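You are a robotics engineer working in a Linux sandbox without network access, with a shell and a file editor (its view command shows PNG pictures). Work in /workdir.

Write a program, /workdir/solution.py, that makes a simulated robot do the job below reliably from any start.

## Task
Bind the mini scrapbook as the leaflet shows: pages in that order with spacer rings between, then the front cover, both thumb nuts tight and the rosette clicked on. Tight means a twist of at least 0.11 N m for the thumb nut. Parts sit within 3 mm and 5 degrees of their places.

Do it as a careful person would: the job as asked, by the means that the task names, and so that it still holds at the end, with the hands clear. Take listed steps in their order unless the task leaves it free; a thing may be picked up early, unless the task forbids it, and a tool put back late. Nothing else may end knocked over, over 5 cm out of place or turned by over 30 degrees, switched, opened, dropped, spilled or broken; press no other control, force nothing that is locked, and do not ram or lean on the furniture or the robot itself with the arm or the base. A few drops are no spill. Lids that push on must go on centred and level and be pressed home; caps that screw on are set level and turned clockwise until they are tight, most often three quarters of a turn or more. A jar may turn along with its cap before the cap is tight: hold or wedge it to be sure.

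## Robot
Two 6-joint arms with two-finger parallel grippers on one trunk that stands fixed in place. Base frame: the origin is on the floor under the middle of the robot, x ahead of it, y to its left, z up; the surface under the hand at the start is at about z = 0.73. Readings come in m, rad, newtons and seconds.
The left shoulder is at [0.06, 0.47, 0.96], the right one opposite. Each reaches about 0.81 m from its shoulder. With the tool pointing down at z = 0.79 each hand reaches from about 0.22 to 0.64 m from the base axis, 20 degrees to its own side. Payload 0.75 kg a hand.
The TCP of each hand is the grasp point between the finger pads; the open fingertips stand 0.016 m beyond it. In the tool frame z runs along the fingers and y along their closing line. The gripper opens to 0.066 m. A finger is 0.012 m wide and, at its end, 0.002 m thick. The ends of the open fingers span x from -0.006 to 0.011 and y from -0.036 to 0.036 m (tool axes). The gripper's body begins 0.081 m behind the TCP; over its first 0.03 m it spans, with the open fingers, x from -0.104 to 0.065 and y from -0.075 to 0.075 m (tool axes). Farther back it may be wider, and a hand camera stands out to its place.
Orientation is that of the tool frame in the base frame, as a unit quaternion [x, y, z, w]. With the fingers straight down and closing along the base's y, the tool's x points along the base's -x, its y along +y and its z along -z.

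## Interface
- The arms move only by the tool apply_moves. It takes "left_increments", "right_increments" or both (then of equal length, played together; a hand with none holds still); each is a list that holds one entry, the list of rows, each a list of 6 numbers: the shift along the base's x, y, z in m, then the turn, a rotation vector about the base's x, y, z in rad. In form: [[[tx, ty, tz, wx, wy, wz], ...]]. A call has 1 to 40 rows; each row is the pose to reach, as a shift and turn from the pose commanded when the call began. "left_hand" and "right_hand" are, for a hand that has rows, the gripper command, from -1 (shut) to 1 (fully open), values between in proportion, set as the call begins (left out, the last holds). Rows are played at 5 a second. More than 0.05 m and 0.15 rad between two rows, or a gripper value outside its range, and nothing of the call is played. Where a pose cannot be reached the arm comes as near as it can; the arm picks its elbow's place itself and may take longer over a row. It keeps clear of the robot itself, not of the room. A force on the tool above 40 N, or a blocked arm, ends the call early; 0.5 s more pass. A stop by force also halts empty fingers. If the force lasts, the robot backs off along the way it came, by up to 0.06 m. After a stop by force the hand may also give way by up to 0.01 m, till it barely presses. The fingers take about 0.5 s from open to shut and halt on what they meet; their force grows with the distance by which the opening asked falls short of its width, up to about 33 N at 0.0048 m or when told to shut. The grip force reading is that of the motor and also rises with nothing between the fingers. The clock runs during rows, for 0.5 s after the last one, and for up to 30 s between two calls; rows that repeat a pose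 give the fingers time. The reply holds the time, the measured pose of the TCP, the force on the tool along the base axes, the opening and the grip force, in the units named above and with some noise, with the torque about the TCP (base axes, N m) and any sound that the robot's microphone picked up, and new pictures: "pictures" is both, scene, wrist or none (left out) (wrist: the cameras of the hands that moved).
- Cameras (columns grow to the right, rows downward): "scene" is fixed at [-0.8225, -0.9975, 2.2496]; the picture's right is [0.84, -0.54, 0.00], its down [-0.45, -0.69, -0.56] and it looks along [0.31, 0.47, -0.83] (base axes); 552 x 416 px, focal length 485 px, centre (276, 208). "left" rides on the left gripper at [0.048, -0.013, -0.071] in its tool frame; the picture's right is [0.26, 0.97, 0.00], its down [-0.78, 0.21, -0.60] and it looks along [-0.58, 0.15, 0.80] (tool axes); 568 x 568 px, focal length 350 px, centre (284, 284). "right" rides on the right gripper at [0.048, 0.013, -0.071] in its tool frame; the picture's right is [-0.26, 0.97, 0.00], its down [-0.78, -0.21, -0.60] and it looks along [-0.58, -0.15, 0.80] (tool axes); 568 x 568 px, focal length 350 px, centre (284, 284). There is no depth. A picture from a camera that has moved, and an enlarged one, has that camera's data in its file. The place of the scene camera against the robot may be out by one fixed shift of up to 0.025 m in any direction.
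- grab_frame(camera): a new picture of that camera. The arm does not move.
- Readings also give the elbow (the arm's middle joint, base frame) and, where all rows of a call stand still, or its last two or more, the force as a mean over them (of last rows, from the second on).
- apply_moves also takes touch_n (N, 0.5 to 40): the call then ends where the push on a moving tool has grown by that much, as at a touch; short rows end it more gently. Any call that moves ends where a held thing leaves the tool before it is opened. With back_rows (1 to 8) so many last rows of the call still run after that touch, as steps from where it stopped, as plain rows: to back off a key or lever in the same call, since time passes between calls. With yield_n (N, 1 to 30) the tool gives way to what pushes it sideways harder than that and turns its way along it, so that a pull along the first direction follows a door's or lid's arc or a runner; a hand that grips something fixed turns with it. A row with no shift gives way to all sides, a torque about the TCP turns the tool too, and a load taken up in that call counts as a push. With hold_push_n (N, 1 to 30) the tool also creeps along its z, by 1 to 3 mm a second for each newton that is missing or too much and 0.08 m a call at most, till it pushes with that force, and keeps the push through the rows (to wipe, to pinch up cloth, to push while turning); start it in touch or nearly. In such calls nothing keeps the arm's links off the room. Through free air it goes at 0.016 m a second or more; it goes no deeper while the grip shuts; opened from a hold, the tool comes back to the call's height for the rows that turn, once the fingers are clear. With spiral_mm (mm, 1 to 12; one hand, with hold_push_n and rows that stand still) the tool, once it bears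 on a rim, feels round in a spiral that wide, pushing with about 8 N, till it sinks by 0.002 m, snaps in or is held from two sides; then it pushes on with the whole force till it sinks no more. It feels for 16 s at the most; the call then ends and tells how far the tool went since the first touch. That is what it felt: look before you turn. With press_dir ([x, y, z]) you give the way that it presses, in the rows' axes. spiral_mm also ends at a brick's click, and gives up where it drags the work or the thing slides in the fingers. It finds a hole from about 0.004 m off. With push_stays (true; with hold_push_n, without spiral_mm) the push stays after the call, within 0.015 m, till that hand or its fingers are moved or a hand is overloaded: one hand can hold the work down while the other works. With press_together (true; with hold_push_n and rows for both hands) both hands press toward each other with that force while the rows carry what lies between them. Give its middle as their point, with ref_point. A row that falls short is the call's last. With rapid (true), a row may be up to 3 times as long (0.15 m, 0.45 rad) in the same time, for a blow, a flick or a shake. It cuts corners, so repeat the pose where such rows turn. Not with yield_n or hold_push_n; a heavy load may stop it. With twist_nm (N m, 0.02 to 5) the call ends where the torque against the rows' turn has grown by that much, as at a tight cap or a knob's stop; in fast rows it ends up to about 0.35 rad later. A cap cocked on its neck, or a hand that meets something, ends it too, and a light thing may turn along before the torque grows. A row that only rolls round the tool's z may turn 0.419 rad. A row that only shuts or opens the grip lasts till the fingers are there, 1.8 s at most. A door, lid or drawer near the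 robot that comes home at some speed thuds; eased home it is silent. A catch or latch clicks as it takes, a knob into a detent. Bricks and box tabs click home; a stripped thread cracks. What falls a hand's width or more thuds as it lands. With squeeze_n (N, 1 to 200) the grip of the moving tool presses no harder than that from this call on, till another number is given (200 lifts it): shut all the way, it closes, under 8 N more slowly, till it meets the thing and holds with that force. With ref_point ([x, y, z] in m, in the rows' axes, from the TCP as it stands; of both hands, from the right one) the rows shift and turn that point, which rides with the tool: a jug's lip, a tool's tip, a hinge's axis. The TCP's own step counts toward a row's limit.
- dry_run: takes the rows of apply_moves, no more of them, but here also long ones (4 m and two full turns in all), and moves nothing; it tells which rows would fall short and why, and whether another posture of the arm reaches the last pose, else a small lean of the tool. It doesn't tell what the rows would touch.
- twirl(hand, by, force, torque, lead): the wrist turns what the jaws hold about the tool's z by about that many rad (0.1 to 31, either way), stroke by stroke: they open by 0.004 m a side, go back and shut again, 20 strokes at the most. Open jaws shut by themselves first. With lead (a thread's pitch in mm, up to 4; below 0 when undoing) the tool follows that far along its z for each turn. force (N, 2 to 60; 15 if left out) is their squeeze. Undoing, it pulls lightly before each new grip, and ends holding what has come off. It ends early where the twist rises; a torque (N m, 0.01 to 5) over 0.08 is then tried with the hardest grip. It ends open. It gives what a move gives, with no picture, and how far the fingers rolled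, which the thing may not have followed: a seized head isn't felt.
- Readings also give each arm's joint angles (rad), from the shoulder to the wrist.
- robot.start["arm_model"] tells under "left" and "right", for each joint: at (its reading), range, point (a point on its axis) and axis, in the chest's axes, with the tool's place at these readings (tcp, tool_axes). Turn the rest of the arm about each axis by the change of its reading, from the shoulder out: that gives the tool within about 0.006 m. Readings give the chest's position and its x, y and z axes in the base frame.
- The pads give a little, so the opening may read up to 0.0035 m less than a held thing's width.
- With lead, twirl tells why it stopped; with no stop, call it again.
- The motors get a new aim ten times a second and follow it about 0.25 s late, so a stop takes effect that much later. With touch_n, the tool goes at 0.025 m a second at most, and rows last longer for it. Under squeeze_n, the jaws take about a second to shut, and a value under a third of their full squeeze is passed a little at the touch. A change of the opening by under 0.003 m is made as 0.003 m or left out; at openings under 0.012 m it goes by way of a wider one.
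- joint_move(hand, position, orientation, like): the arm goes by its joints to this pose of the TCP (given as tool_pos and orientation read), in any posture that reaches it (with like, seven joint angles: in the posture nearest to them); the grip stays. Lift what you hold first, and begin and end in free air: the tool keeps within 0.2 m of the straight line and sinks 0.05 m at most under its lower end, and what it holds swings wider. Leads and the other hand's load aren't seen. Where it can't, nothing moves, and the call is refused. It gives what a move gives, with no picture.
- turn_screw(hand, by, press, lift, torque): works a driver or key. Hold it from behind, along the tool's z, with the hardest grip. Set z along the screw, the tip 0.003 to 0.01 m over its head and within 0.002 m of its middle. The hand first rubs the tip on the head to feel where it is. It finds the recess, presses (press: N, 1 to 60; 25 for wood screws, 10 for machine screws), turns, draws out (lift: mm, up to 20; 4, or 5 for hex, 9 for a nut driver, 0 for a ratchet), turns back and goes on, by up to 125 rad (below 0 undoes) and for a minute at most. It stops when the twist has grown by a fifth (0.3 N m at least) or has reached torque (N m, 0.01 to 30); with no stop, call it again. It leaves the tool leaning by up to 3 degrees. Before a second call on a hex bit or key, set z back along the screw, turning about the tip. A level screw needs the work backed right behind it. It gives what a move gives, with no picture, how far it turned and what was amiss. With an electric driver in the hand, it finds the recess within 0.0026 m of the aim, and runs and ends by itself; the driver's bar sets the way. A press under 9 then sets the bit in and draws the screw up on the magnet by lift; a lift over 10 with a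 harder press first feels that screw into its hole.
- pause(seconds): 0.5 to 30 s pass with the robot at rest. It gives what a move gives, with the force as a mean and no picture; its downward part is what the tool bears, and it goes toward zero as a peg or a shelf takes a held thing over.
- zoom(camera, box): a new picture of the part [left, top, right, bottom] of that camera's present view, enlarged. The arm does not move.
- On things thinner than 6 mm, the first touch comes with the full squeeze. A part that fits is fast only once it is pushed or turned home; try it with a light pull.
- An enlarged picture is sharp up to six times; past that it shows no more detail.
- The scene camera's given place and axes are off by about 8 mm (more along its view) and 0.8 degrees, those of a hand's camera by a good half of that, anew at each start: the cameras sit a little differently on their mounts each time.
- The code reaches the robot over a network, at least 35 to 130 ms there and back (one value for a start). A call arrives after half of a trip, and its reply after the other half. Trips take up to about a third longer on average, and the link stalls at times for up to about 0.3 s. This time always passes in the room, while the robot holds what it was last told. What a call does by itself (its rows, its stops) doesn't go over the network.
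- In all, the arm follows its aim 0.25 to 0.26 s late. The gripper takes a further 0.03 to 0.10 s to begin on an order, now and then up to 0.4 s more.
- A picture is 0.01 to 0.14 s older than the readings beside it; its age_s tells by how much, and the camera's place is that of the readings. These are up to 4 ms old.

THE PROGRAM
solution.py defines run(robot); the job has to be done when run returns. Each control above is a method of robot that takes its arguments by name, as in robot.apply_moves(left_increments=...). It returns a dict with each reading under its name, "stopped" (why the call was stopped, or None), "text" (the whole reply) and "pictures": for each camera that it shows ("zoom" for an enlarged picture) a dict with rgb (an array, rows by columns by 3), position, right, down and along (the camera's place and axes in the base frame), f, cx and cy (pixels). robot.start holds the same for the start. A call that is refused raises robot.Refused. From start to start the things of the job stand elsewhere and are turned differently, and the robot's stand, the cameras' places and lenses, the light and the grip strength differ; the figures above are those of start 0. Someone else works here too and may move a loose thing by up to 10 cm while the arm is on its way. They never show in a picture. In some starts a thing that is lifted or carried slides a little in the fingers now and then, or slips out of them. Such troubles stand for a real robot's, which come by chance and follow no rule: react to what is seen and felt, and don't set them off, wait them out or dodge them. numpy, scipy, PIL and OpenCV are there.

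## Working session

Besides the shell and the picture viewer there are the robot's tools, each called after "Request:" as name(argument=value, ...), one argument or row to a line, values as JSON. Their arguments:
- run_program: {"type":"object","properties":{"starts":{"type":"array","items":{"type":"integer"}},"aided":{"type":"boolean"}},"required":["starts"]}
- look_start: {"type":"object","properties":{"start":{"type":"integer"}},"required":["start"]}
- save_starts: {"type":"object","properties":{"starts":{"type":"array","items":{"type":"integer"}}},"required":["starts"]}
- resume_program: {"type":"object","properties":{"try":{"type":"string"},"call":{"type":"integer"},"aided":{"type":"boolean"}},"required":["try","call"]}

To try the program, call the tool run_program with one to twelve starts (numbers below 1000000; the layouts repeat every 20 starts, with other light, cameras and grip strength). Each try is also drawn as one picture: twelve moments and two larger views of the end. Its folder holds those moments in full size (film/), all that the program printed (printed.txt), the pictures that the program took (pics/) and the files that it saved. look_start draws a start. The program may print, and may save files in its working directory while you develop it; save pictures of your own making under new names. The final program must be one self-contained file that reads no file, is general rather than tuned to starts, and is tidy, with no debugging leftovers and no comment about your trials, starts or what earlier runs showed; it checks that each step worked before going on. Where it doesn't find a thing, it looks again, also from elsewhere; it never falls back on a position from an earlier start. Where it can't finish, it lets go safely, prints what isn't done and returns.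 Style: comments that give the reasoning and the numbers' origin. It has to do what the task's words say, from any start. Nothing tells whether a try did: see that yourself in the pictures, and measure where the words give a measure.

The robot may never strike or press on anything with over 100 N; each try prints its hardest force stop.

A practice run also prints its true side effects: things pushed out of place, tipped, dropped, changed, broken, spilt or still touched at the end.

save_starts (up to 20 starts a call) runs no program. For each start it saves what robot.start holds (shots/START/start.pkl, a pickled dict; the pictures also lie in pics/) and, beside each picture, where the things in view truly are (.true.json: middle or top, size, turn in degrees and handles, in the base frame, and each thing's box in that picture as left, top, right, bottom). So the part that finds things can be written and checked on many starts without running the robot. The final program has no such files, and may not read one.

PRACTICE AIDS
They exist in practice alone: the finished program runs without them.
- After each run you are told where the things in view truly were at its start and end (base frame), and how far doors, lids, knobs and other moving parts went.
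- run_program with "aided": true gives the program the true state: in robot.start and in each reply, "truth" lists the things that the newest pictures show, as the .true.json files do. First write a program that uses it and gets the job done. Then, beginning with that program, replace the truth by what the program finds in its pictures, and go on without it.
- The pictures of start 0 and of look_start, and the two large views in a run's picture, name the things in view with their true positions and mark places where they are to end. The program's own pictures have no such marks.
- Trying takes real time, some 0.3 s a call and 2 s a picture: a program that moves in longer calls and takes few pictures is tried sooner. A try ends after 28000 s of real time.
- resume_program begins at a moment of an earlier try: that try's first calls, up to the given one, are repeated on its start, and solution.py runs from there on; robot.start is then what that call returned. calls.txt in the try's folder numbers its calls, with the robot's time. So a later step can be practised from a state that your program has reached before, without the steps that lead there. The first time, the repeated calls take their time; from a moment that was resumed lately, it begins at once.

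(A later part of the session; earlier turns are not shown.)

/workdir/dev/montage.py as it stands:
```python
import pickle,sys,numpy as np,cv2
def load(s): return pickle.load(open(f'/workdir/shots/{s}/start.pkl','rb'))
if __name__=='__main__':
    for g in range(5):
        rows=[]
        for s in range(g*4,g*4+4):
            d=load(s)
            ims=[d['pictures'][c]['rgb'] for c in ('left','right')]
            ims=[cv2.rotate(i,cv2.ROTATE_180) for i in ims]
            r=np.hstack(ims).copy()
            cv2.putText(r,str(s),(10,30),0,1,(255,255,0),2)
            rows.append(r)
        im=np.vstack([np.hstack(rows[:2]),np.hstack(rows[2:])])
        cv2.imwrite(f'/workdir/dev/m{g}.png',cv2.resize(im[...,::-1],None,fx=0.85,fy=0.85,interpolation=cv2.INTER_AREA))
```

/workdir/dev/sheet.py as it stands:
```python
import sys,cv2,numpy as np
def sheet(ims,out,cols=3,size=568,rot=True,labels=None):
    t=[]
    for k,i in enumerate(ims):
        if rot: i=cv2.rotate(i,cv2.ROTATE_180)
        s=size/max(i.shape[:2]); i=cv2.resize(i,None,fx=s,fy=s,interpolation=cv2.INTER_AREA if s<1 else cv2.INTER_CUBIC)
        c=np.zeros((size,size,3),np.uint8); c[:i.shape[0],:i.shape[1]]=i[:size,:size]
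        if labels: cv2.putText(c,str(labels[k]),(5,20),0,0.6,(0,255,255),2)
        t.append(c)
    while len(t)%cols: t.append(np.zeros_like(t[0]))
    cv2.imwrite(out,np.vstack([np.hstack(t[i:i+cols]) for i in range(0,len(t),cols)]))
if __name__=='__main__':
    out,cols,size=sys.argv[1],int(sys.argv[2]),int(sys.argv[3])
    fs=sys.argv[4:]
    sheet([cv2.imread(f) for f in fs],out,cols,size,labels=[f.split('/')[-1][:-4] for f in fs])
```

```bash
cd /workdir; ls; ls dev; cat dev/kin.py
```

```text
dev
pics
runs
shots
solution.py
start0
G.pkl
a.png
b.png
ba.py
ba2.py
ba3.py
base.py
fing.py
fing2.py
kin.py
m0.png
m1.png
m2.png
m3.png
m4.png
montage.py
poses0.pkl
poses10.pkl
poses6.pkl
sheet.py
t1.py
t2.py
t3.py
t4.py
true0.pkl
true10.pkl
true6.pkl
v0.py
v1.py
import numpy as np, cv2, pickle, json
from scipy.spatial.transform import Rotation as Rot
np.set_printoptions(precision=4,suppress=True,linewidth=200)
def rot(v): return cv2.Rodrigues(np.asarray(v,float))[0]
def rotvec(R): return Rot.from_matrix(R).as_rotvec()
DOWN=np.diag([-1.,1,-1])
J6=[0,1,3,4,5,6]
class Kin:
    def __init__(s,start,side):
        m=start['arm_model'][side]
        c=np.array([0,0,round(start['chest position'][2],2)])
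        s.at=np.array(m['at'])[J6]; s.pt=np.array(m['point'])[J6]+c
        a=np.array(m['axis'])[J6]; s.ax=a/np.linalg.norm(a,axis=1)[:,None]
        s.tcp=np.array(m['tcp'])+c; s.R=Rot.from_matrix(np.array(m['tool_axes']).T).as_matrix()
        s.range=np.array(m['range'])[J6]
    def fk(s,q,jac=False):
        R,t=np.eye(3),np.zeros(3); A=[];P=[]
        for i in range(6):
            A.append(R@s.ax[i]); P.append(R@s.pt[i]+t)
            Ri=rot(s.ax[i]*(q[i]-s.at[i])); t=t+R@(s.pt[i]-Ri@s.pt[i]); R=R@Ri
        p=R@s.tcp+t
        if jac:
            A=np.array(A);P=np.array(P)
            return p,R@s.R,np.vstack([np.cross(A,p-P).T,A.T])
        return p,R@s.R
    def ik(s,p,R,q):
        q=np.array(q,float)
        for _ in range(60):
            p0,R0,J=s.fk(q,True); e=np.r_[p-p0,rotvec(R@R0.T)]
            if np.abs(e).max()<1e-7: break
            d=np.linalg.solve(J.T@J+1e-6*np.eye(6),J.T@e); q+=d*min(1,0.3/np.abs(d).max())
        return q
def tool(az,tilt,flip=False):
    """tool z leans by tilt toward azimuth az (deg); camera behind (or ahead when flipped)"""
    R=rot([0,0,np.radians(az)])@rot([0,-np.radians(tilt),0])@DOWN
    return R@rot([0,0,np.pi]) if flip else R
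class Arm:
    def __init__(s,robot,side):
        s.robot,s.side=robot,side; s.k=Kin(robot.start,side)
        s.read(robot.start); s.cp,s.cr=s.p.copy(),s.r; s.qc=s.q.copy()
    def read(s,rep):
        s.rep=rep
        s.p=np.array(rep[s.side+'_tool_pos']); s.r=Rot.from_quat(rep[s.side+'_orientation']).as_matrix()
        s.f=np.array(rep[s.side+'_ft_force']); s.w=rep[s.side+'_gripper_width']; s.q=np.array(rep[s.side+'_joint angles'])[J6]
    def play(s,poses,**kw):
        rows=[[float(x) for x in (*(p-s.cp),*rotvec(r@s.cr.T))] for p,r in poses]
        if 'hand' in kw: kw[s.side+'_hand']=kw.pop('hand')
        rep=s.robot.apply_moves(**{s.side+'_increments':[rows]},**kw)
        s.cp,s.cr=poses[-1]; s.qc=s.k.ik(s.cp,s.cr,s.qc)
        s.read(rep)
        if rep['stopped'] or 'reach' in rep['text']: print('!!',rep['stopped'],[l for l in rep['text'].split('\n') if 'reach' in l])
        return rep
    def cmd(s,p,r,step=0.03,hold=0,n=None,**kw):
        d=np.array(p)-s.cp; w=rotvec(r@s.cr.T)
        n=n or int(max(1,np.ceil(np.linalg.norm(d)/step),np.ceil(np.linalg.norm(w)/0.12)))
        return s.play([(s.cp+d*min(1,(i+1)/n),rot(w*min(1,(i+1)/n))@s.cr) for i in range(n+hold)],**kw)
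    def cmdq(s,qs,**kw): return s.play([s.k.fk(q) for q in qs],**kw)
    def err(s,p,r): return np.r_[(s.p-p)*1000,np.degrees(rotvec(s.r@r.T))]
```

```bash
cd /workdir; cat dev/v0.py; cat dev/v1.py; cat dev/t2.py; cat dev/t3.py
```

```text
import sys; sys.path.insert(0,'/workdir/dev')
from kin import *
from scipy.optimize import minimize
CH=dict(mat=(0,0),wood=(.19,-.29),yellow=(.19,-.8),blue=(-.29,.28),teal=(-.39,-.06),pink=(.42,.04),purple=(.27,.37),green=(-.28,-.41),red=(.69,-.01))
def T4(R,t): T=np.eye(4); T[:3,:3]=R; T[:3,3]=t; return T
def inv(T): return T4(T[:3,:3].T,-T[:3,:3].T@T[:3,3])
def tr(T,P): return P@T[:3,:3].T+T[:3,3]
def camT(pic):
    U,_,V=np.linalg.svd(np.array([pic['right'],pic['down'],pic['along']]).T); return T4(U@V,pic['position'])
def proj(pic,Pc): return Pc[...,:2]/Pc[...,2:]*pic['f']+[pic['cx']-.5,pic['cy']-.5]
def samp(img,uv):
    sh=uv.shape[:-1]; m=uv.reshape(-1,2).astype(np.float32); n=len(m); pad=(-n)%1000
    m=np.vstack([m,np.zeros((pad,2),np.float32)]).reshape(-1,1000,2)
    o=cv2.remap(img,m,None,cv2.INTER_LINEAR,borderMode=cv2.BORDER_CONSTANT)
    return o.reshape(-1,*img.shape[2:])[:n].reshape(*sh,*img.shape[2:])
def matcol(im):
    px=im[::2,::2].reshape(-1,3).astype(float); px=px[px.sum(1)>170]
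    ch=np.log((px[:,[0,2]]+1)/(px[:,[1]]+1)); H,xe,ye=np.histogram2d(ch[:,0],ch[:,1],bins=25,range=[[-.17,.08],[.02,.27]])
    H=cv2.GaussianBlur(H,(0,0),1); i,j=np.unravel_index(H.argmax(),H.shape); m=np.abs(ch-[xe[i],ye[j]]).max(1)<.03
    return np.median(px[m],0)
PAGES=dict(pink=(0,-.2),green=(-.1,-.2),purple=(.1,-.2),yellow=(.1,.19),blue=(-.1,.19),teal=(0,.19))
def ortho(pic,T,z,x0,x1,y0,y1,res,img=None):
    X,Y=np.meshgrid(np.arange(x1,x0,-res),np.arange(y1,y0,-res),indexing='ij')
    Pc=tr(inv(T),np.stack([X,Y,np.full_like(X,z)],-1)); uv=proj(pic,Pc); uv[Pc[...,2]<0.01]=-9
    return cv2.remap(pic['rgb'] if img is None else img,uv.astype(np.float32),None,cv2.INTER_CUBIC)
def coarse(pic,T):
    im=cv2.GaussianBlur(pic['rgb'].astype(np.float32),(0,0),1); mat=matcol(pic['rgb'])
    q=np.log((im+1)/mat).astype(np.float32); ch=q[...,[0,2]]-q[...,[1]]; ok=(q.max(2)>-0.75)
    X,Y=np.meshgrid(np.arange(-.15,.151,.003),np.arange(-.385,.386,.003)); P=np.c_[X.ravel(),Y.ravel(),np.full(X.size,.748)]
    pts={}
    for n,(x,y) in list(PAGES.items())+[('back',(.045,-.005))]:
        m=(np.abs(P[:,0]-x)<.029)&(np.abs(P[:,1]-y)<.066)
        if n=='back': pts['teal']=np.vstack([pts['teal'],P[m]+[0,0,.003]]); continue
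        m&=~((np.abs(P[:,0]-x)<.022)&(np.abs(P[:,1]-y+(.025 if n!='teal' else 0))<.033))
        pts[n]=P[m]+[0,0,.01]
    pts['wood']=np.array([[x+a,y+b,.759] for x in np.arange(-.1,.11,.05) for y in(-.32,.32) for a in np.arange(-.006,.0061,.002) for b in np.arange(-.006,.0061,.002)])
    S={}
    for n in pts:
        c=np.array(CH[n]); a=ch@c/(c@c); d=np.linalg.norm(ch-a[...,None]*c,axis=-1)
        S[n]=(((a>.45)&(a<1.5)&(d<.09)&ok)).astype(np.float32)
    S['dark']=(~ok).astype(np.float32)
    piv=T[:3,3]
    def pose(x): return T4(rot(x[3:]*.03)@T[:3,:3],T[:3,3]+x[:3]*.006)
    x=np.zeros(6)
    for sg in (16,8,4,2):
        B={n:cv2.GaussianBlur(S[n]+.4*S['dark'],(0,0),sg) for n in pts}
        def f(x):
            Ti=inv(pose(x)); c=0
            for n in pts:
                Pc=tr(Ti,pts[n]); uv=proj(pic,Pc); ins=(Pc[:,2]>.02)&(uv.min(1)>0)&(uv.max(1)<567)
                c+=np.where(ins,samp(B[n],uv),.4).sum()
            return -c+3*x@x
        x=minimize(f,x,method='Powell',options=dict(xtol=1e-2,ftol=1e-4)).x
    return pose(x)
if __name__=='__main__':
    D=pickle.load(open('runs/005_start0/log.pkl','rb')); ims=[]
    for i in (0,1,13,14):
        d=D['log'][i]; T=camT(d['pic']); T[:3,3]-=D['B']; T2=coarse(d['pic'],T)
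        print(i,(T2[:3,3]-T[:3,3])*1000,np.degrees(rotvec(T2[:3,:3]@T[:3,:3].T)))
        g=np.log(d['pic']['rgb'].astype(np.float32).sum(2)+10); h=cv2.GaussianBlur(g,(0,0),0.8)-cv2.GaussianBlur(g,(0,0),3)
        im=np.clip(d['pic']['rgb']+h[...,None]*2000,0,255).astype(np.uint8)
        ims.append(ortho(d['pic'],T2,.748,-.17,.17,-.4,.4,.0008,im))
    cv2.imwrite('dev/a.png',np.vstack([np.hstack(ims[:2]),np.hstack(ims[2:])])[...,::-1])
from v0 import *
from scipy.ndimage import gaussian_filter1d
EX,EY,EZ=np.eye(3)
def wvec(c):
    v=np.exp([CH[c][0],0,CH[c][1]]); v/=v.max(); w=v-v.mean(); return w/(w@w)
W={c:wvec(c) for c in CH if c!='mat'}; W['lum']=np.ones(3)/3*1.5; W['grid']=np.ones(3)/3
def seg(a,b,out,step):
    a,b=np.array(a,float),np.array(b,float); n=max(1,int(round(np.linalg.norm(b-a)/step))); t=(np.arange(n)+.5)/n
    return a+t[:,None]*(b-a),np.tile((b-a)/n,(n,1)),np.tile(np.array(out,float),(n,1))
def circ(c,r,n=24):
    a=(np.arange(n)+.5)*2*np.pi/n; u=np.c_[np.cos(a),np.sin(a),0*a]
    return np.array(c)+r*u,np.cross(EZ,u)*r*2*np.pi/n,u
G0=dict(pw=29,py1=67,py0=-57,pz0=755,pz1=758,hx=19,hy=56,hr=3.25,cy=67.5,chy=56.5,rr=7.5,rz0=754,rz1=760,rh=3,bz1=751,postr=2.5,gx=0,gy=0,gsx=25,gsy=25,
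        sbx0=31,sbx1=40,sby=11,eby0=69.5,eby1=78.5,ebx=25,blz=758,bx=155,by=390,px=19,py=56.5,bw=29,bl=67.5,lx=19,ly0=-27,ly1=40,ox=0,oy=0)
def model(G):
    """list of (name,cls,P,D,N,visfn)"""
    g={k:v/1000 for k,v in G.items()}; M=[]; solids=[]
    def box(name,cls,lo,hi,step=.006):
        lo,hi=np.array(lo),np.array(hi); solids.append((lo,hi)); B=[lo,hi]
        for k in range(3):
            i,j=(k+1)%3,(k+2)%3
            if k==2: continue
            for si in (0,1):
                for sj in (0,1):
                    a=np.zeros(3);a[i]=B[si][i];a[j]=B[sj][j];b=a.copy();a[k]=lo[k];b[k]=hi[k]
                    n1=np.eye(3)[i]*(2*si-1);n2=np.eye(3)[j]*(2*sj-1); L=b[k]-a[k]
                    n=max(1,int(round(G0L[name[:4]][k]/step))); t=(np.arange(n)+.5)/n; t=.04+.92*t
                    P=a+t[:,None]*(b-a); M.append((name,cls,P,np.tile((b-a)/n*.9,(n,1)),np.tile(n1+n2,(n,1)),np.tile(n1,(n,1)),np.tile(n2,(n,1))))
    def rim(name,cls,c,r,sz,hole=False,n=24):
        P,D,u=circ(c,r,n); z=np.tile(EZ*sz,(len(P),1))
        M.append((name,cls,P,D,u,z,-z) if hole=='top' else (name,cls,P,D,-u,z,-z) if hole else (name,cls,P,D,u+z,u,z))
    G0L={'page':(.058,.124),'back':(.058,.135),'sblk':(.009,.022),'eblk':(.05,.009)}
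    for n,(x,y) in PAGES.items():
        y0,y1,hy=(-g['cy'],g['cy'],g['chy']) if n=='teal' else (g['py0'],g['py1'],g['hy'])
        box('page'+n,n,[x-g['pw'],y+y0,g['pz0']],[x+g['pw'],y+y1,g['pz1']])
        for s in(-1,1): rim('hole'+n,'lum',[x+s*g['hx'],y+hy,g['pz1']],g['hr'],1,True,12)
    for x in np.arange(-.1,.11,.05):
        for y in(-.32,.32):
            rim('ring','wood',[x,y,g['rz1']],g['rr'],1); rim('ringb','wood',[x,y,g['rz0']],g['rr'],-1); rim('ringh','lum',[x,y,g['rz1']],g['rh'],1,True,12)
    c=np.array([.045,-.005,0]); cb=c+[g['ox'],g['oy'],0]
    box('back','teal',cb+[-g['bw'],-g['bl'],.748],cb+[g['bw'],g['bl'],g['bz1']])
    for s in(-1,1):
        a,b=sorted([s*g['sbx0'],s*g['sbx1']]); box('sblk','wood',c+[a,-g['sby'],.748],c+[b,g['sby'],g['blz']])
        a,b=sorted([s*g['eby0'],s*g['eby1']]); box('eblk','wood',c+[-g['ebx'],a,.748],c+[g['ebx'],b,g['blz']])
    def flat(name,cls,a,b,out,step,n=None):
        a,b=np.array(a,float),np.array(b,float); t=(np.arange(n)+.5)/n; z=np.tile(EZ,(n,1))
        M.append((name,cls,a+t[:,None]*(b-a),np.tile((b-a)/n,(n,1)),np.tile(np.array(out,float),(n,1)),z,-z))
    for i in range(-6,7):
        x=g['gx']+i*g['gsx']
        if abs(x)<.152: flat('gridx','grid',[x,-.385,.748],[x,.385,.748],EX,0,60)
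    for i in range(-15,16):
        y=g['gy']+i*g['gsy']
        if abs(y)<.387: flat('gridy','grid',[-.15,y,.748],[.15,y,.748],EY,0,24)
    flat('board','wood',[g['bx'],-.38,.748],[g['bx'],.38,.748],-EX,0,60)
    for s in(-1,1): flat('board','wood',[-.15,s*g['by'],.748],[.15,s*g['by'],.748],-s*EY,0,24)
    return M,solids,g,cb
def samples(G,eye):
    M,solids,g,cb=model(G)
    for s in(-1,1):
        c=cb+[s*g['px'],g['py'],0]; v=c-eye; v[2]=0; d=np.linalg.norm(v); v/=d; u=np.cross(EZ,v)
        for k in(-1,1):
            o=k*u*np.sqrt(1-(g['postr']/d)**2)-v*g['postr']/d
            P,D,N=seg(c+o*g['postr']+[0,0,.754],c+o*g['postr']+[0,0,.794],o,.004); z=np.tile(-v,(len(P),1)); M.append(('post','yellow',P,D,N,z,-z))
    name=np.concatenate([[m[0]]*len(m[2]) for m in M]); cls=np.concatenate([[m[1]]*len(m[2]) for m in M])
    P,D,N,n1,n2=[np.vstack([m[k] for m in M]) for k in range(2,7)]
    v=eye-P; ok=((v*n1).sum(1)>0)!=((v*n2).sum(1)>0)
    for lo,hi in solids:
        m=np.where(cls=='grid',.004,-.0002)[:,None]
        t0,t1=(lo-m-P)/v,(hi+m-P)/v; a,b=np.minimum(t0,t1).max(1),np.maximum(t0,t1).min(1)
        ok&=~((a<b)&(b>1e-3))
    return dict(name=name,cls=cls,P=P,D=D,N=N,ok=ok)
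class Img:
    def __init__(s,pic,mat=None):
        s.pic=pic; s.mat=matcol(pic['rgb']) if mat is None else mat; s.n=(pic['rgb']/s.mat).astype(np.float32)
        d=(cv2.GaussianBlur(s.n,(0,0),1.5).max(2)<.42).astype(np.uint8); d=cv2.morphologyEx(d,cv2.MORPH_OPEN,np.ones((21,21)))
        s.fing=cv2.dilate(d,np.ones((11,11))).astype(np.float32)
def match(I,S,T,rng,use=None):
    Ti=inv(T); Pc=tr(Ti,S['P']); ok=S['ok']&(Pc[:,2]>.03); uv=proj(I.pic,Pc); h,w=I.n.shape[:2]
    ok&=(uv>6).all(1)&(uv<[w-7,h-7]).all(1)
    if use is not None: ok&=use
    ok[ok]&=samp(I.fing,uv[ok])<.01
    idx=np.nonzero(ok)[0]; P=S['P'][idx]; uv=uv[idx]
    t=proj(I.pic,tr(Ti,P+S['D'][idx]/2))-proj(I.pic,tr(Ti,P-S['D'][idx]/2)); n=t[:,::-1]*[1,-1]/np.linalg.norm(t,axis=1)[:,None]
    n*=np.sign(((proj(I.pic,tr(Ti,P+S['N'][idx]*1e-4))-uv)*n).sum(1))[:,None]
    cls=S['cls'][idx]; grid=cls=='grid'; s=np.arange(-rng-4,rng+4.01,.5); k=np.linspace(-.45,.45,9)
    round_=np.char.startswith(S['name'][idx],'hole')|np.char.startswith(S['name'][idx],'ring')
    t=t*np.where(round_,.4,1)[:,None]
    prof=samp(I.n,uv[:,None,None]+s[None,:,None,None]*n[:,None,None]+k[None,None,:,None]*t[:,None,None]).mean(2)
    F=(prof*np.array([W[c] for c in cls])[:,None]).sum(2)
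    E=-gaussian_filter1d(F,1.6,axis=1,order=1)*2*3
    lum=prof.mean(2); Eg=gaussian_filter1d(lum,2.4,axis=1,order=2)*4/lum.mean(1,keepdims=True).clip(.2)*60
    chroma=np.abs(prof/lum[...,None].clip(.05)-1).max((1,2)); rough=np.abs(Eg).max(1)
    Eg[(chroma>.1)|(rough>2.5)]=0
    E=np.where(grid[:,None],Eg,E)[:,8:-8]; s=s[8:-8]
    sc=np.minimum(E,1)*np.exp(-.5*(s/rng*1.3)**2); pk=np.zeros_like(E,bool); pk[:,1:-1]=(E[:,1:-1]>E[:,:-2])&(E[:,1:-1]>=E[:,2:])
    j=np.where(pk,sc,0).argmax(1).clip(1,len(s)-2); r=np.arange(len(j)); e0,e1,e2=E[r,j-1],E[r,j],E[r,j+1]
    off=s[j]+.25*(e0-e2)/(e0-2*e1+e2-1e-9); good=pk[r,j]&(e1>.12)
    return dict(idx=idx[good],uv=(uv+off[:,None]*n)[good],n=n[good],e=e1[good],tried=idx)
def fit(I,G,T,rngs=(14,8,5,3),nogrid=0,prior=(.01,.03)):
    T0=T.copy()
    for it,rng in enumerate(rngs):
        S=samples(G,T[:3,3]); m=match(I,S,T,rng,(S['cls']!='grid') if it<nogrid else None); P=S['P'][m['idx']]
        for k in range(6):
            Pc=tr(inv(T),P); r=((proj(I.pic,Pc)-m['uv'])*m['n']).sum(1)
            g=np.c_[m['n'],-(m['n']*Pc[:,:2]).sum(1)/Pc[:,2]]*(I.pic['f']/Pc[:,2:]); J=np.c_[-g,np.cross(g,Pc)]
            w=np.minimum(m['e'],.6)/.6/(1+(r/(rng*.15*(2 if k<2 else 1)))**2)/.5**2
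            d0=inv(T0)@T; x0=np.r_[d0[:3,3],rotvec(d0[:3,:3])]; L=np.diag(1/np.repeat(prior,3)**2)
            H=J.T@(J*w[:,None])+L; x=-np.linalg.solve(H,J.T@(w*r)+L@x0); T=T@T4(rot(x[3:]),x[:3])
    m.update(r=r,S=S,H=H,w=w); return T,m
def draw(I,m,T,sc=1.5):
    im=cv2.resize(I.pic['rgb'],None,fx=sc,fy=sc,interpolation=cv2.INTER_CUBIC); S=m['S']
    uv=proj(I.pic,tr(inv(T),S['P'])); res=dict(zip(m['idx'],m['r']))
    for i in m['tried']:
        c=(255,0,0) if i not in res else (0,255,0) if abs(res[i])<.7 else (255,255,0)
        cv2.circle(im,tuple(((uv[i]+.5)*sc*16-8).astype(int)),16,c,-1,cv2.LINE_AA,4)
    return im[...,::-1]
if __name__=='__main__':
    D=pickle.load(open('runs/005_start0/log.pkl','rb'))
    for i in (0,1,2,12,13):
        d=D['log'][i]; T=camT(d['pic']); T[:3,3]-=D['B']; T2=coarse(d['pic'],T); I=Img(d['pic'])
        T3,m=fit(I,G0,T2,nogrid=9)
        print(i,(T3[:3,3]-T[:3,3])*1000,np.degrees(rotvec(T3[:3,:3]@T[:3,:3].T)),len(m['r']),np.median(np.abs(m['r'])))
        g=np.log(d['pic']['rgb'].astype(np.float32).sum(2)+10); h=cv2.GaussianBlur(g,(0,0),0.8)-cv2.GaussianBlur(g,(0,0),3); h[(np.abs(h)>.03)|(I.fing>0)]=0
        o=ortho(d['pic'],T3,.748,-.15,.15,-.375,.375,.0005,h); 
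        print('   gx',.15-.0005*o.sum(1).reshape(-1,50).sum(0).argmin()-.15,'gy',-.0005*o.sum(0).reshape(-1,50).sum(0).argmin())
from v0 import *
np.set_printoptions(precision=2)
def chain(k,q):
    R,t=np.eye(3),np.zeros(3); A=[];P=[]
    for i in range(6):
        A.append(R@k.ax[i]); P.append(R@k.pt[i]+t); Ri=rot(k.ax[i]*(q[i]-k.at[i])); t=t+R@(k.pt[i]-Ri@k.pt[i]); R=R@Ri
    return np.array(A),np.array(P),R@k.tcp+t,R@k.R
def basis(k,q,Tr,mode):
    A,P,p,R=chain(k,q); c=Tr[:3,3]; tw=lambda a,o:np.r_[np.cross(a,p-o),a]
    B=[tw(A[i],P[i]) for i in range(6)]; sg=[.03]*6
    B+=[np.r_[R[:,i],0,0,0] for i in range(3)]+[tw(R[:,i],c) for i in range(3)]; sg+=[.005]*3+[.008]*3
    if 'g' in mode:
        ms=[(1,(P[1]+P[2])/2,.8),(2,(P[2]+P[4])/2,.9),(4,(P[4]*2+p)/3,1.)]
        for j in (1,2,3,4):
            tau=sum(m*np.cross(x-P[j],[0,0,-9.81])@A[j] for i,x,m in ms if i>=j); B.append(B[j]*tau); sg.append(.01)
    if 'b' in mode:
        B+=[np.r_[e,0,0,0] for e in np.eye(3)]+[tw(e,P[0]) for e in np.eye(3)[:2]]; sg+=[.003]*3+[.01]*2
    if 's' in mode:
        for j in range(6): B+=[B[j]*np.sin(q[j]),B[j]*np.cos(q[j])]; sg+=[.01]*2
    if 'l' in mode:
        for a,b in((1,2),(2,4)): d=P[b]-P[a]; B.append(np.r_[d,0,0,0]); sg.append(.005)
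    return np.array(B).T,np.array(sg),p
if __name__=='__main__':
  for s in (0,10,6):
    D=pickle.load(open(f'dev/true{s}.pkl','rb'))
    for side,L in (('right',D['log'][:19]),('left',D['log'][59:])):
        k=Kin(D['start'],side)
        for mode in ('','g','b','gb','gbs'):
            Bs=[];ys=[]
            for e in L:
                B,sg,p=basis(k,e['q'],e['Tr'],mode); E=e['T']@inv(e['Tr']); w=np.array([1,1,1,.15,.15,.15])/.0003
                Bs.append(B*w[:,None]); ys.append(np.r_[tr(E,p)-p,rotvec(E[:3,:3])]*w)
            B=np.vstack(Bs);y=np.concatenate(ys); x=np.linalg.solve(B.T@B+np.diag(sg**-2.),B.T@y); r=(y-B@x).reshape(-1,6)/w
            print(s,side,mode,'rms mm',r[:,:3].std(0)*1000,'deg',np.degrees(r[:,3:].std(0)),x*1000 if mode in('gb',) else '')
        y=y.reshape(-1,6)/w; print('   raw mean',y.mean(0)[:3]*1000,np.degrees(y.mean(0)[3:]),'sd',y.std(0)[:3]*1000,np.degrees(y.std(0)[3:]))
from t2 import *
from montage import load
from sheet import sheet
NOM={'left':T4(rot(np.radians([-31.11,-23.95,72.48])),[.04803,-.01275,-.07095]),'right':T4(rot(np.radians([-25.67,-33.34,100.86])),[.04803,.01275,-.07095])}
def mount(s,side):
    D=pickle.load(open(f'dev/true{s}.pkl','rb')); L=D['log'][:19] if side=='right' else D['log'][59:]; k=Kin(D['start'],side); Bs=[];ys=[]
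    for e in L:
        B,sg,p=basis(k,e['q'],e['Tr'],'b'); E=e['T']@inv(e['Tr']); w=np.array([1,1,1,.15,.15,.15])/.00015
        Bs.append(B*w[:,None]); ys.append(np.r_[tr(E,p)-p,rotvec(E[:3,:3])]*w)
    B=np.vstack(Bs);y=np.concatenate(ys); C=np.linalg.inv(B.T@B+np.diag(sg**-2.)); x=C@B.T@y
    N=NOM[side]; return T4(rot(x[9:12])@N[:3,:3],N[:3,3]+x[6:9]),x[6:12],np.sqrt(np.diag(C))[6:12]
if __name__=='__main__':
  ims=[]
  for s in (0,10,6):
    for side in('left','right'):
        T,x,sd=mount(s,side); print(s,side,x*1000,sd*1000); pic=load(s)['pictures'][side]; g=(255*(pic['rgb']/255.)**.5).astype(np.uint8)
        for sy in(-1,1):
            X,Z=np.meshgrid(np.arange(-.02,.03,.0001),np.arange(-.025,.025,.0001)); uv=proj(pic,tr(inv(T),np.stack([X,0*X+sy*.033,Z],-1)))
            o=cv2.remap(g,uv.astype(np.float32),None,cv2.INTER_CUBIC)[...,::-1].copy()
            for v in range(0,500,50): o[v,::4]=o[::4,v]=(0,255,255)
            o[250,:]=o[:,200]=(0,0,255); ims.append(o)
  sheet(ims[:8],'dev/a.png',4,500,rot=False)
```

View /workdir/start0/pics/000_scene.png

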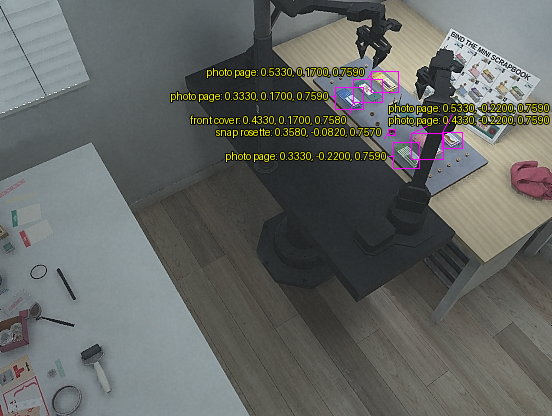

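```bash
cd /workdir; ls runs runs/005_start0 | head -40; ls runs/005_start0/pics | head -20; python3 -c "
import json
d=json.load(open('shots/0/pics/000_scene.true.json')) if __import__('os').path.exists('shots/0/pics/000_scene.true.json') else None
print(d if d is None else json.dumps(d)[:6000])
"; ls shots/0 shots/0/pics
```

```text
runs:
002_start1
003_start0
004_start0
005_start0
005_start10
005_start6
006_start0
007_start0

runs/005_start0:
calls.txt
film
film.png
log.pkl
pics
printed.txt
solution.py
000_left.json
000_left.png
000_right.json
000_right.png
000_scene.json
000_scene.png
002_right.json
002_right.png
006_right.json
006_right.png
009_right.json
009_right.png
013_right.json
013_right.png
014_zoom.json
014_zoom.png
015_right.json
015_right.png
017_zoom.json
017_zoom.png
{"time_s": 0.0, "things": [{"name": "photo page", "centre": [0.433, -0.22, 0.759], "size": [0.134, 0.058, 0.009], "yaw": -90.0, "tilt": 0, "foot_top_z": [0.755, 0.764], "box": [411, 133, 443, 159]}, {"name": "spacer ring", "centre": [0.333, 0.3, 0.757], "size": [0.015, 0.015, 0.006], "yaw": -90.0, "tilt": 0, "foot_top_z": [0.754, 0.76]}, {"name": "spacer ring", "centre": [0.333, -0.34, 0.757], "size": [0.015, 0.015, 0.006], "yaw": -90.0, "tilt": 0, "foot_top_z": [0.754, 0.76]}, {"name": "photo page", "centre": [0.533, 0.17, 0.759], "size": [0.134, 0.058, 0.009], "yaw": -90.0, "tilt": 0, "foot_top_z": [0.755, 0.764], "box": [371, 71, 398, 92]}, {"name": "spacer ring", "centre": [0.383, 0.3, 0.757], "size": [0.015, 0.015, 0.006], "yaw": -90.0, "tilt": 0, "foot_top_z": [0.754, 0.76]}, {"name": "spacer ring", "centre": [0.383, -0.34, 0.757], "size": [0.015, 0.015, 0.006], "yaw": -90.0, "tilt": 0, "foot_top_z": [0.754, 0.76]}, {"name": "photo page", "centre": [0.333, -0.22, 0.759], "size": [0.134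, 0.058, 0.009], "yaw": -90.0, "tilt": 0, "foot_top_z": [0.755, 0.764], "box": [393, 142, 419, 168]}, {"name": "spacer ring", "centre": [0.433, -0.34, 0.757], "size": [0.015, 0.015, 0.006], "yaw": -90.0, "tilt": 0, "foot_top_z": [0.754, 0.76]}, {"name": "photo page", "centre": [0.333, 0.17, 0.759], "size": [0.134, 0.058, 0.009], "yaw": -90.0, "tilt": 0, "foot_top_z": [0.755, 0.764], "box": [335, 87, 363, 109]}, {"name": "spacer ring", "centre": [0.483, -0.34, 0.757], "size": [0.015, 0.015, 0.006], "yaw": -90.0, "tilt": 0, "foot_top_z": [0.754, 0.76]}, {"name": "photo page", "centre": [0.533, -0.22, 0.759], "size": [0.134, 0.058, 0.009], "yaw": -90.0, "tilt": 0, "foot_top_z": [0.755, 0.764], "box": [442, 132, 462, 148]}, {"name": "spacer ring", "centre": [0.533, -0.34, 0.757], "size": [0.015, 0.015, 0.006], "yaw": -90.0, "tilt": 0, "foot_top_z": [0.754, 0.76]}, {"name": "front cover", "centre": [0.433, 0.17, 0.758], "size": [0.135, 0.058, 0.007], "yaw": -90.0, "tilt": 0, "foot_top_z": [0.755, 0.762], "box": [353, 79, 382, 102]}, {"name": "thumb nut", "centre": [0.358, 0.045, 0.753], "size": [0.018, 0.018, 0.011], "yaw": 90.0, "tilt": 0, "foot_top_z": [0.748, 0.759]}, {"name": "thumb nut", "centre": [0.34, -0.013, 0.753], "size": [0.018, 0.018, 0.011], "yaw": 114.0, "tilt": 0, "foot_top_z": [0.748, 0.759]}, {"name": "snap rosette", "centre": [0.358, -0.082, 0.757], "size": [0.029, 0.029, 0.017], "yaw": 90.0, "tilt": 0, "foot_top_z": [0.748, 0.765], "box": [388, 129, 395, 135]}]}
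shots/0:
pics
start.pkl

shots/0/pics:
000_left.json
000_left.png
000_left.true.json
000_right.json
000_right.png
000_right.true.json
000_scene.json
000_scene.png
000_scene.true.json
```

```bash
cd /workdir; cat dev/sheet.py; ls runs/005_start0/pics | grep png | tr '\n' ' '; ls runs/004_start0/pics runs/003_start0/pics runs/002_start1/pics pics | grep png | tr '\n' ' '; python3 dev/sheet.py dev/a.png 3 568 runs/005_start0/pics/0{02,06,13,15}_right.png runs/005_start0/pics/0{14,17}_zoom.png
```

```text
import sys,cv2,numpy as np
def sheet(ims,out,cols=3,size=568,rot=True,labels=None):
    t=[]
    for k,i in enumerate(ims):
        if rot: i=cv2.rotate(i,cv2.ROTATE_180)
        s=size/max(i.shape[:2]); i=cv2.resize(i,None,fx=s,fy=s,interpolation=cv2.INTER_AREA if s<1 else cv2.INTER_CUBIC)
        c=np.zeros((size,size,3),np.uint8); c[:i.shape[0],:i.shape[1]]=i[:size,:size]
        if labels: cv2.putText(c,str(labels[k]),(5,20),0,0.6,(0,255,255),2)
        t.append(c)
    while len(t)%cols: t.append(np.zeros_like(t[0]))
    cv2.imwrite(out,np.vstack([np.hstack(t[i:i+cols]) for i in range(0,len(t),cols)]))
if __name__=='__main__':
    out,cols,size=sys.argv[1],int(sys.argv[2]),int(sys.argv[3])
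    fs=sys.argv[4:]
    sheet([cv2.imread(f) for f in fs],out,cols,size,labels=[f.split('/')[-1][:-4] for f in fs])
000_left.png 000_right.png 000_scene.png 002_right.png 006_right.png 009_right.png 013_right.png 014_zoom.png 015_right.png 017_zoom.png 020_right.png 022_zoom.png 025_right.png 026_zoom.png 030_right.png 031_zoom.png 035_right.png 036_zoom.png 040_right.png 041_zoom.png 045_right.png 048_right.png 050_zoom.png 051_right.png 052_zoom.png 055_right.png 059_right.png 060_zoom.png 061_right.png 063_zoom.png 064_right.png 065_zoom.png 066_right.png 067_zoom.png 069_right.png 070_right.png 071_right.png 072_right.png 073_right.png 074_right.png 076_right.png 077_right.png 078_right.png 079_right.png 080_right.png 081_right.png 083_right.png 084_right.png 085_right.png 086_right.png 087_right.png 088_right.png 089_right.png 091_right.png 092_right.png 093_right.png 094_right.png 095_right.png 096_right.png 097_right.png 099_right.png 100_right.png 101_right.png 102_right.png 103_right.png 104_right.png 105_right.png 107_right.png 108_right.png 109_right.png 110_right.png 111_right.png 112_right.png 113_right.png 115_right.png 121_left.png 124_left.png 128_left.png 131_left.png 133_zoom.png 134_left.png 135_zoom.png 139_left.png 140_zoom.png 143_left.png 144_zoom.png 148_left.png 149_zoom.png 152_left.png 154_zoom.png 157_left.png 158_zoom.png 162_left.png 165_left.png 166_zoom.png 167_left.png 168_zoom.png 172_left.png 175_left.png 176_zoom.png 177_left.png 179_zoom.png 180_left.png 181_zoom.png 182_left.png 183_zoom.png 000_left.png 000_right.png 000_scene.png 000_left.png 000_right.png 000_scene.png 002_left.png 003_zoom.png 004_left.png 006_zoom.png 007_left.png 008_zoom.png 009_left.png 010_zoom.png 011_left.png 013_zoom.png 014_left.png 015_zoom.png 016_left.png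 017_zoom.png 018_left.png 019_left.png 021_zoom.png 022_left.png 023_zoom.png 024_left.png 025_zoom.png 026_left.png 027_zoom.png 028_left.png 030_zoom.png 031_left.png 000_left.png 000_right.png 000_scene.png 124_left.png 124_scene.png 125_right.png 126_left.png 126_scene.png 127_right.png 127_scene.png 128_left.png 128_scene.png 129_right.png 
```

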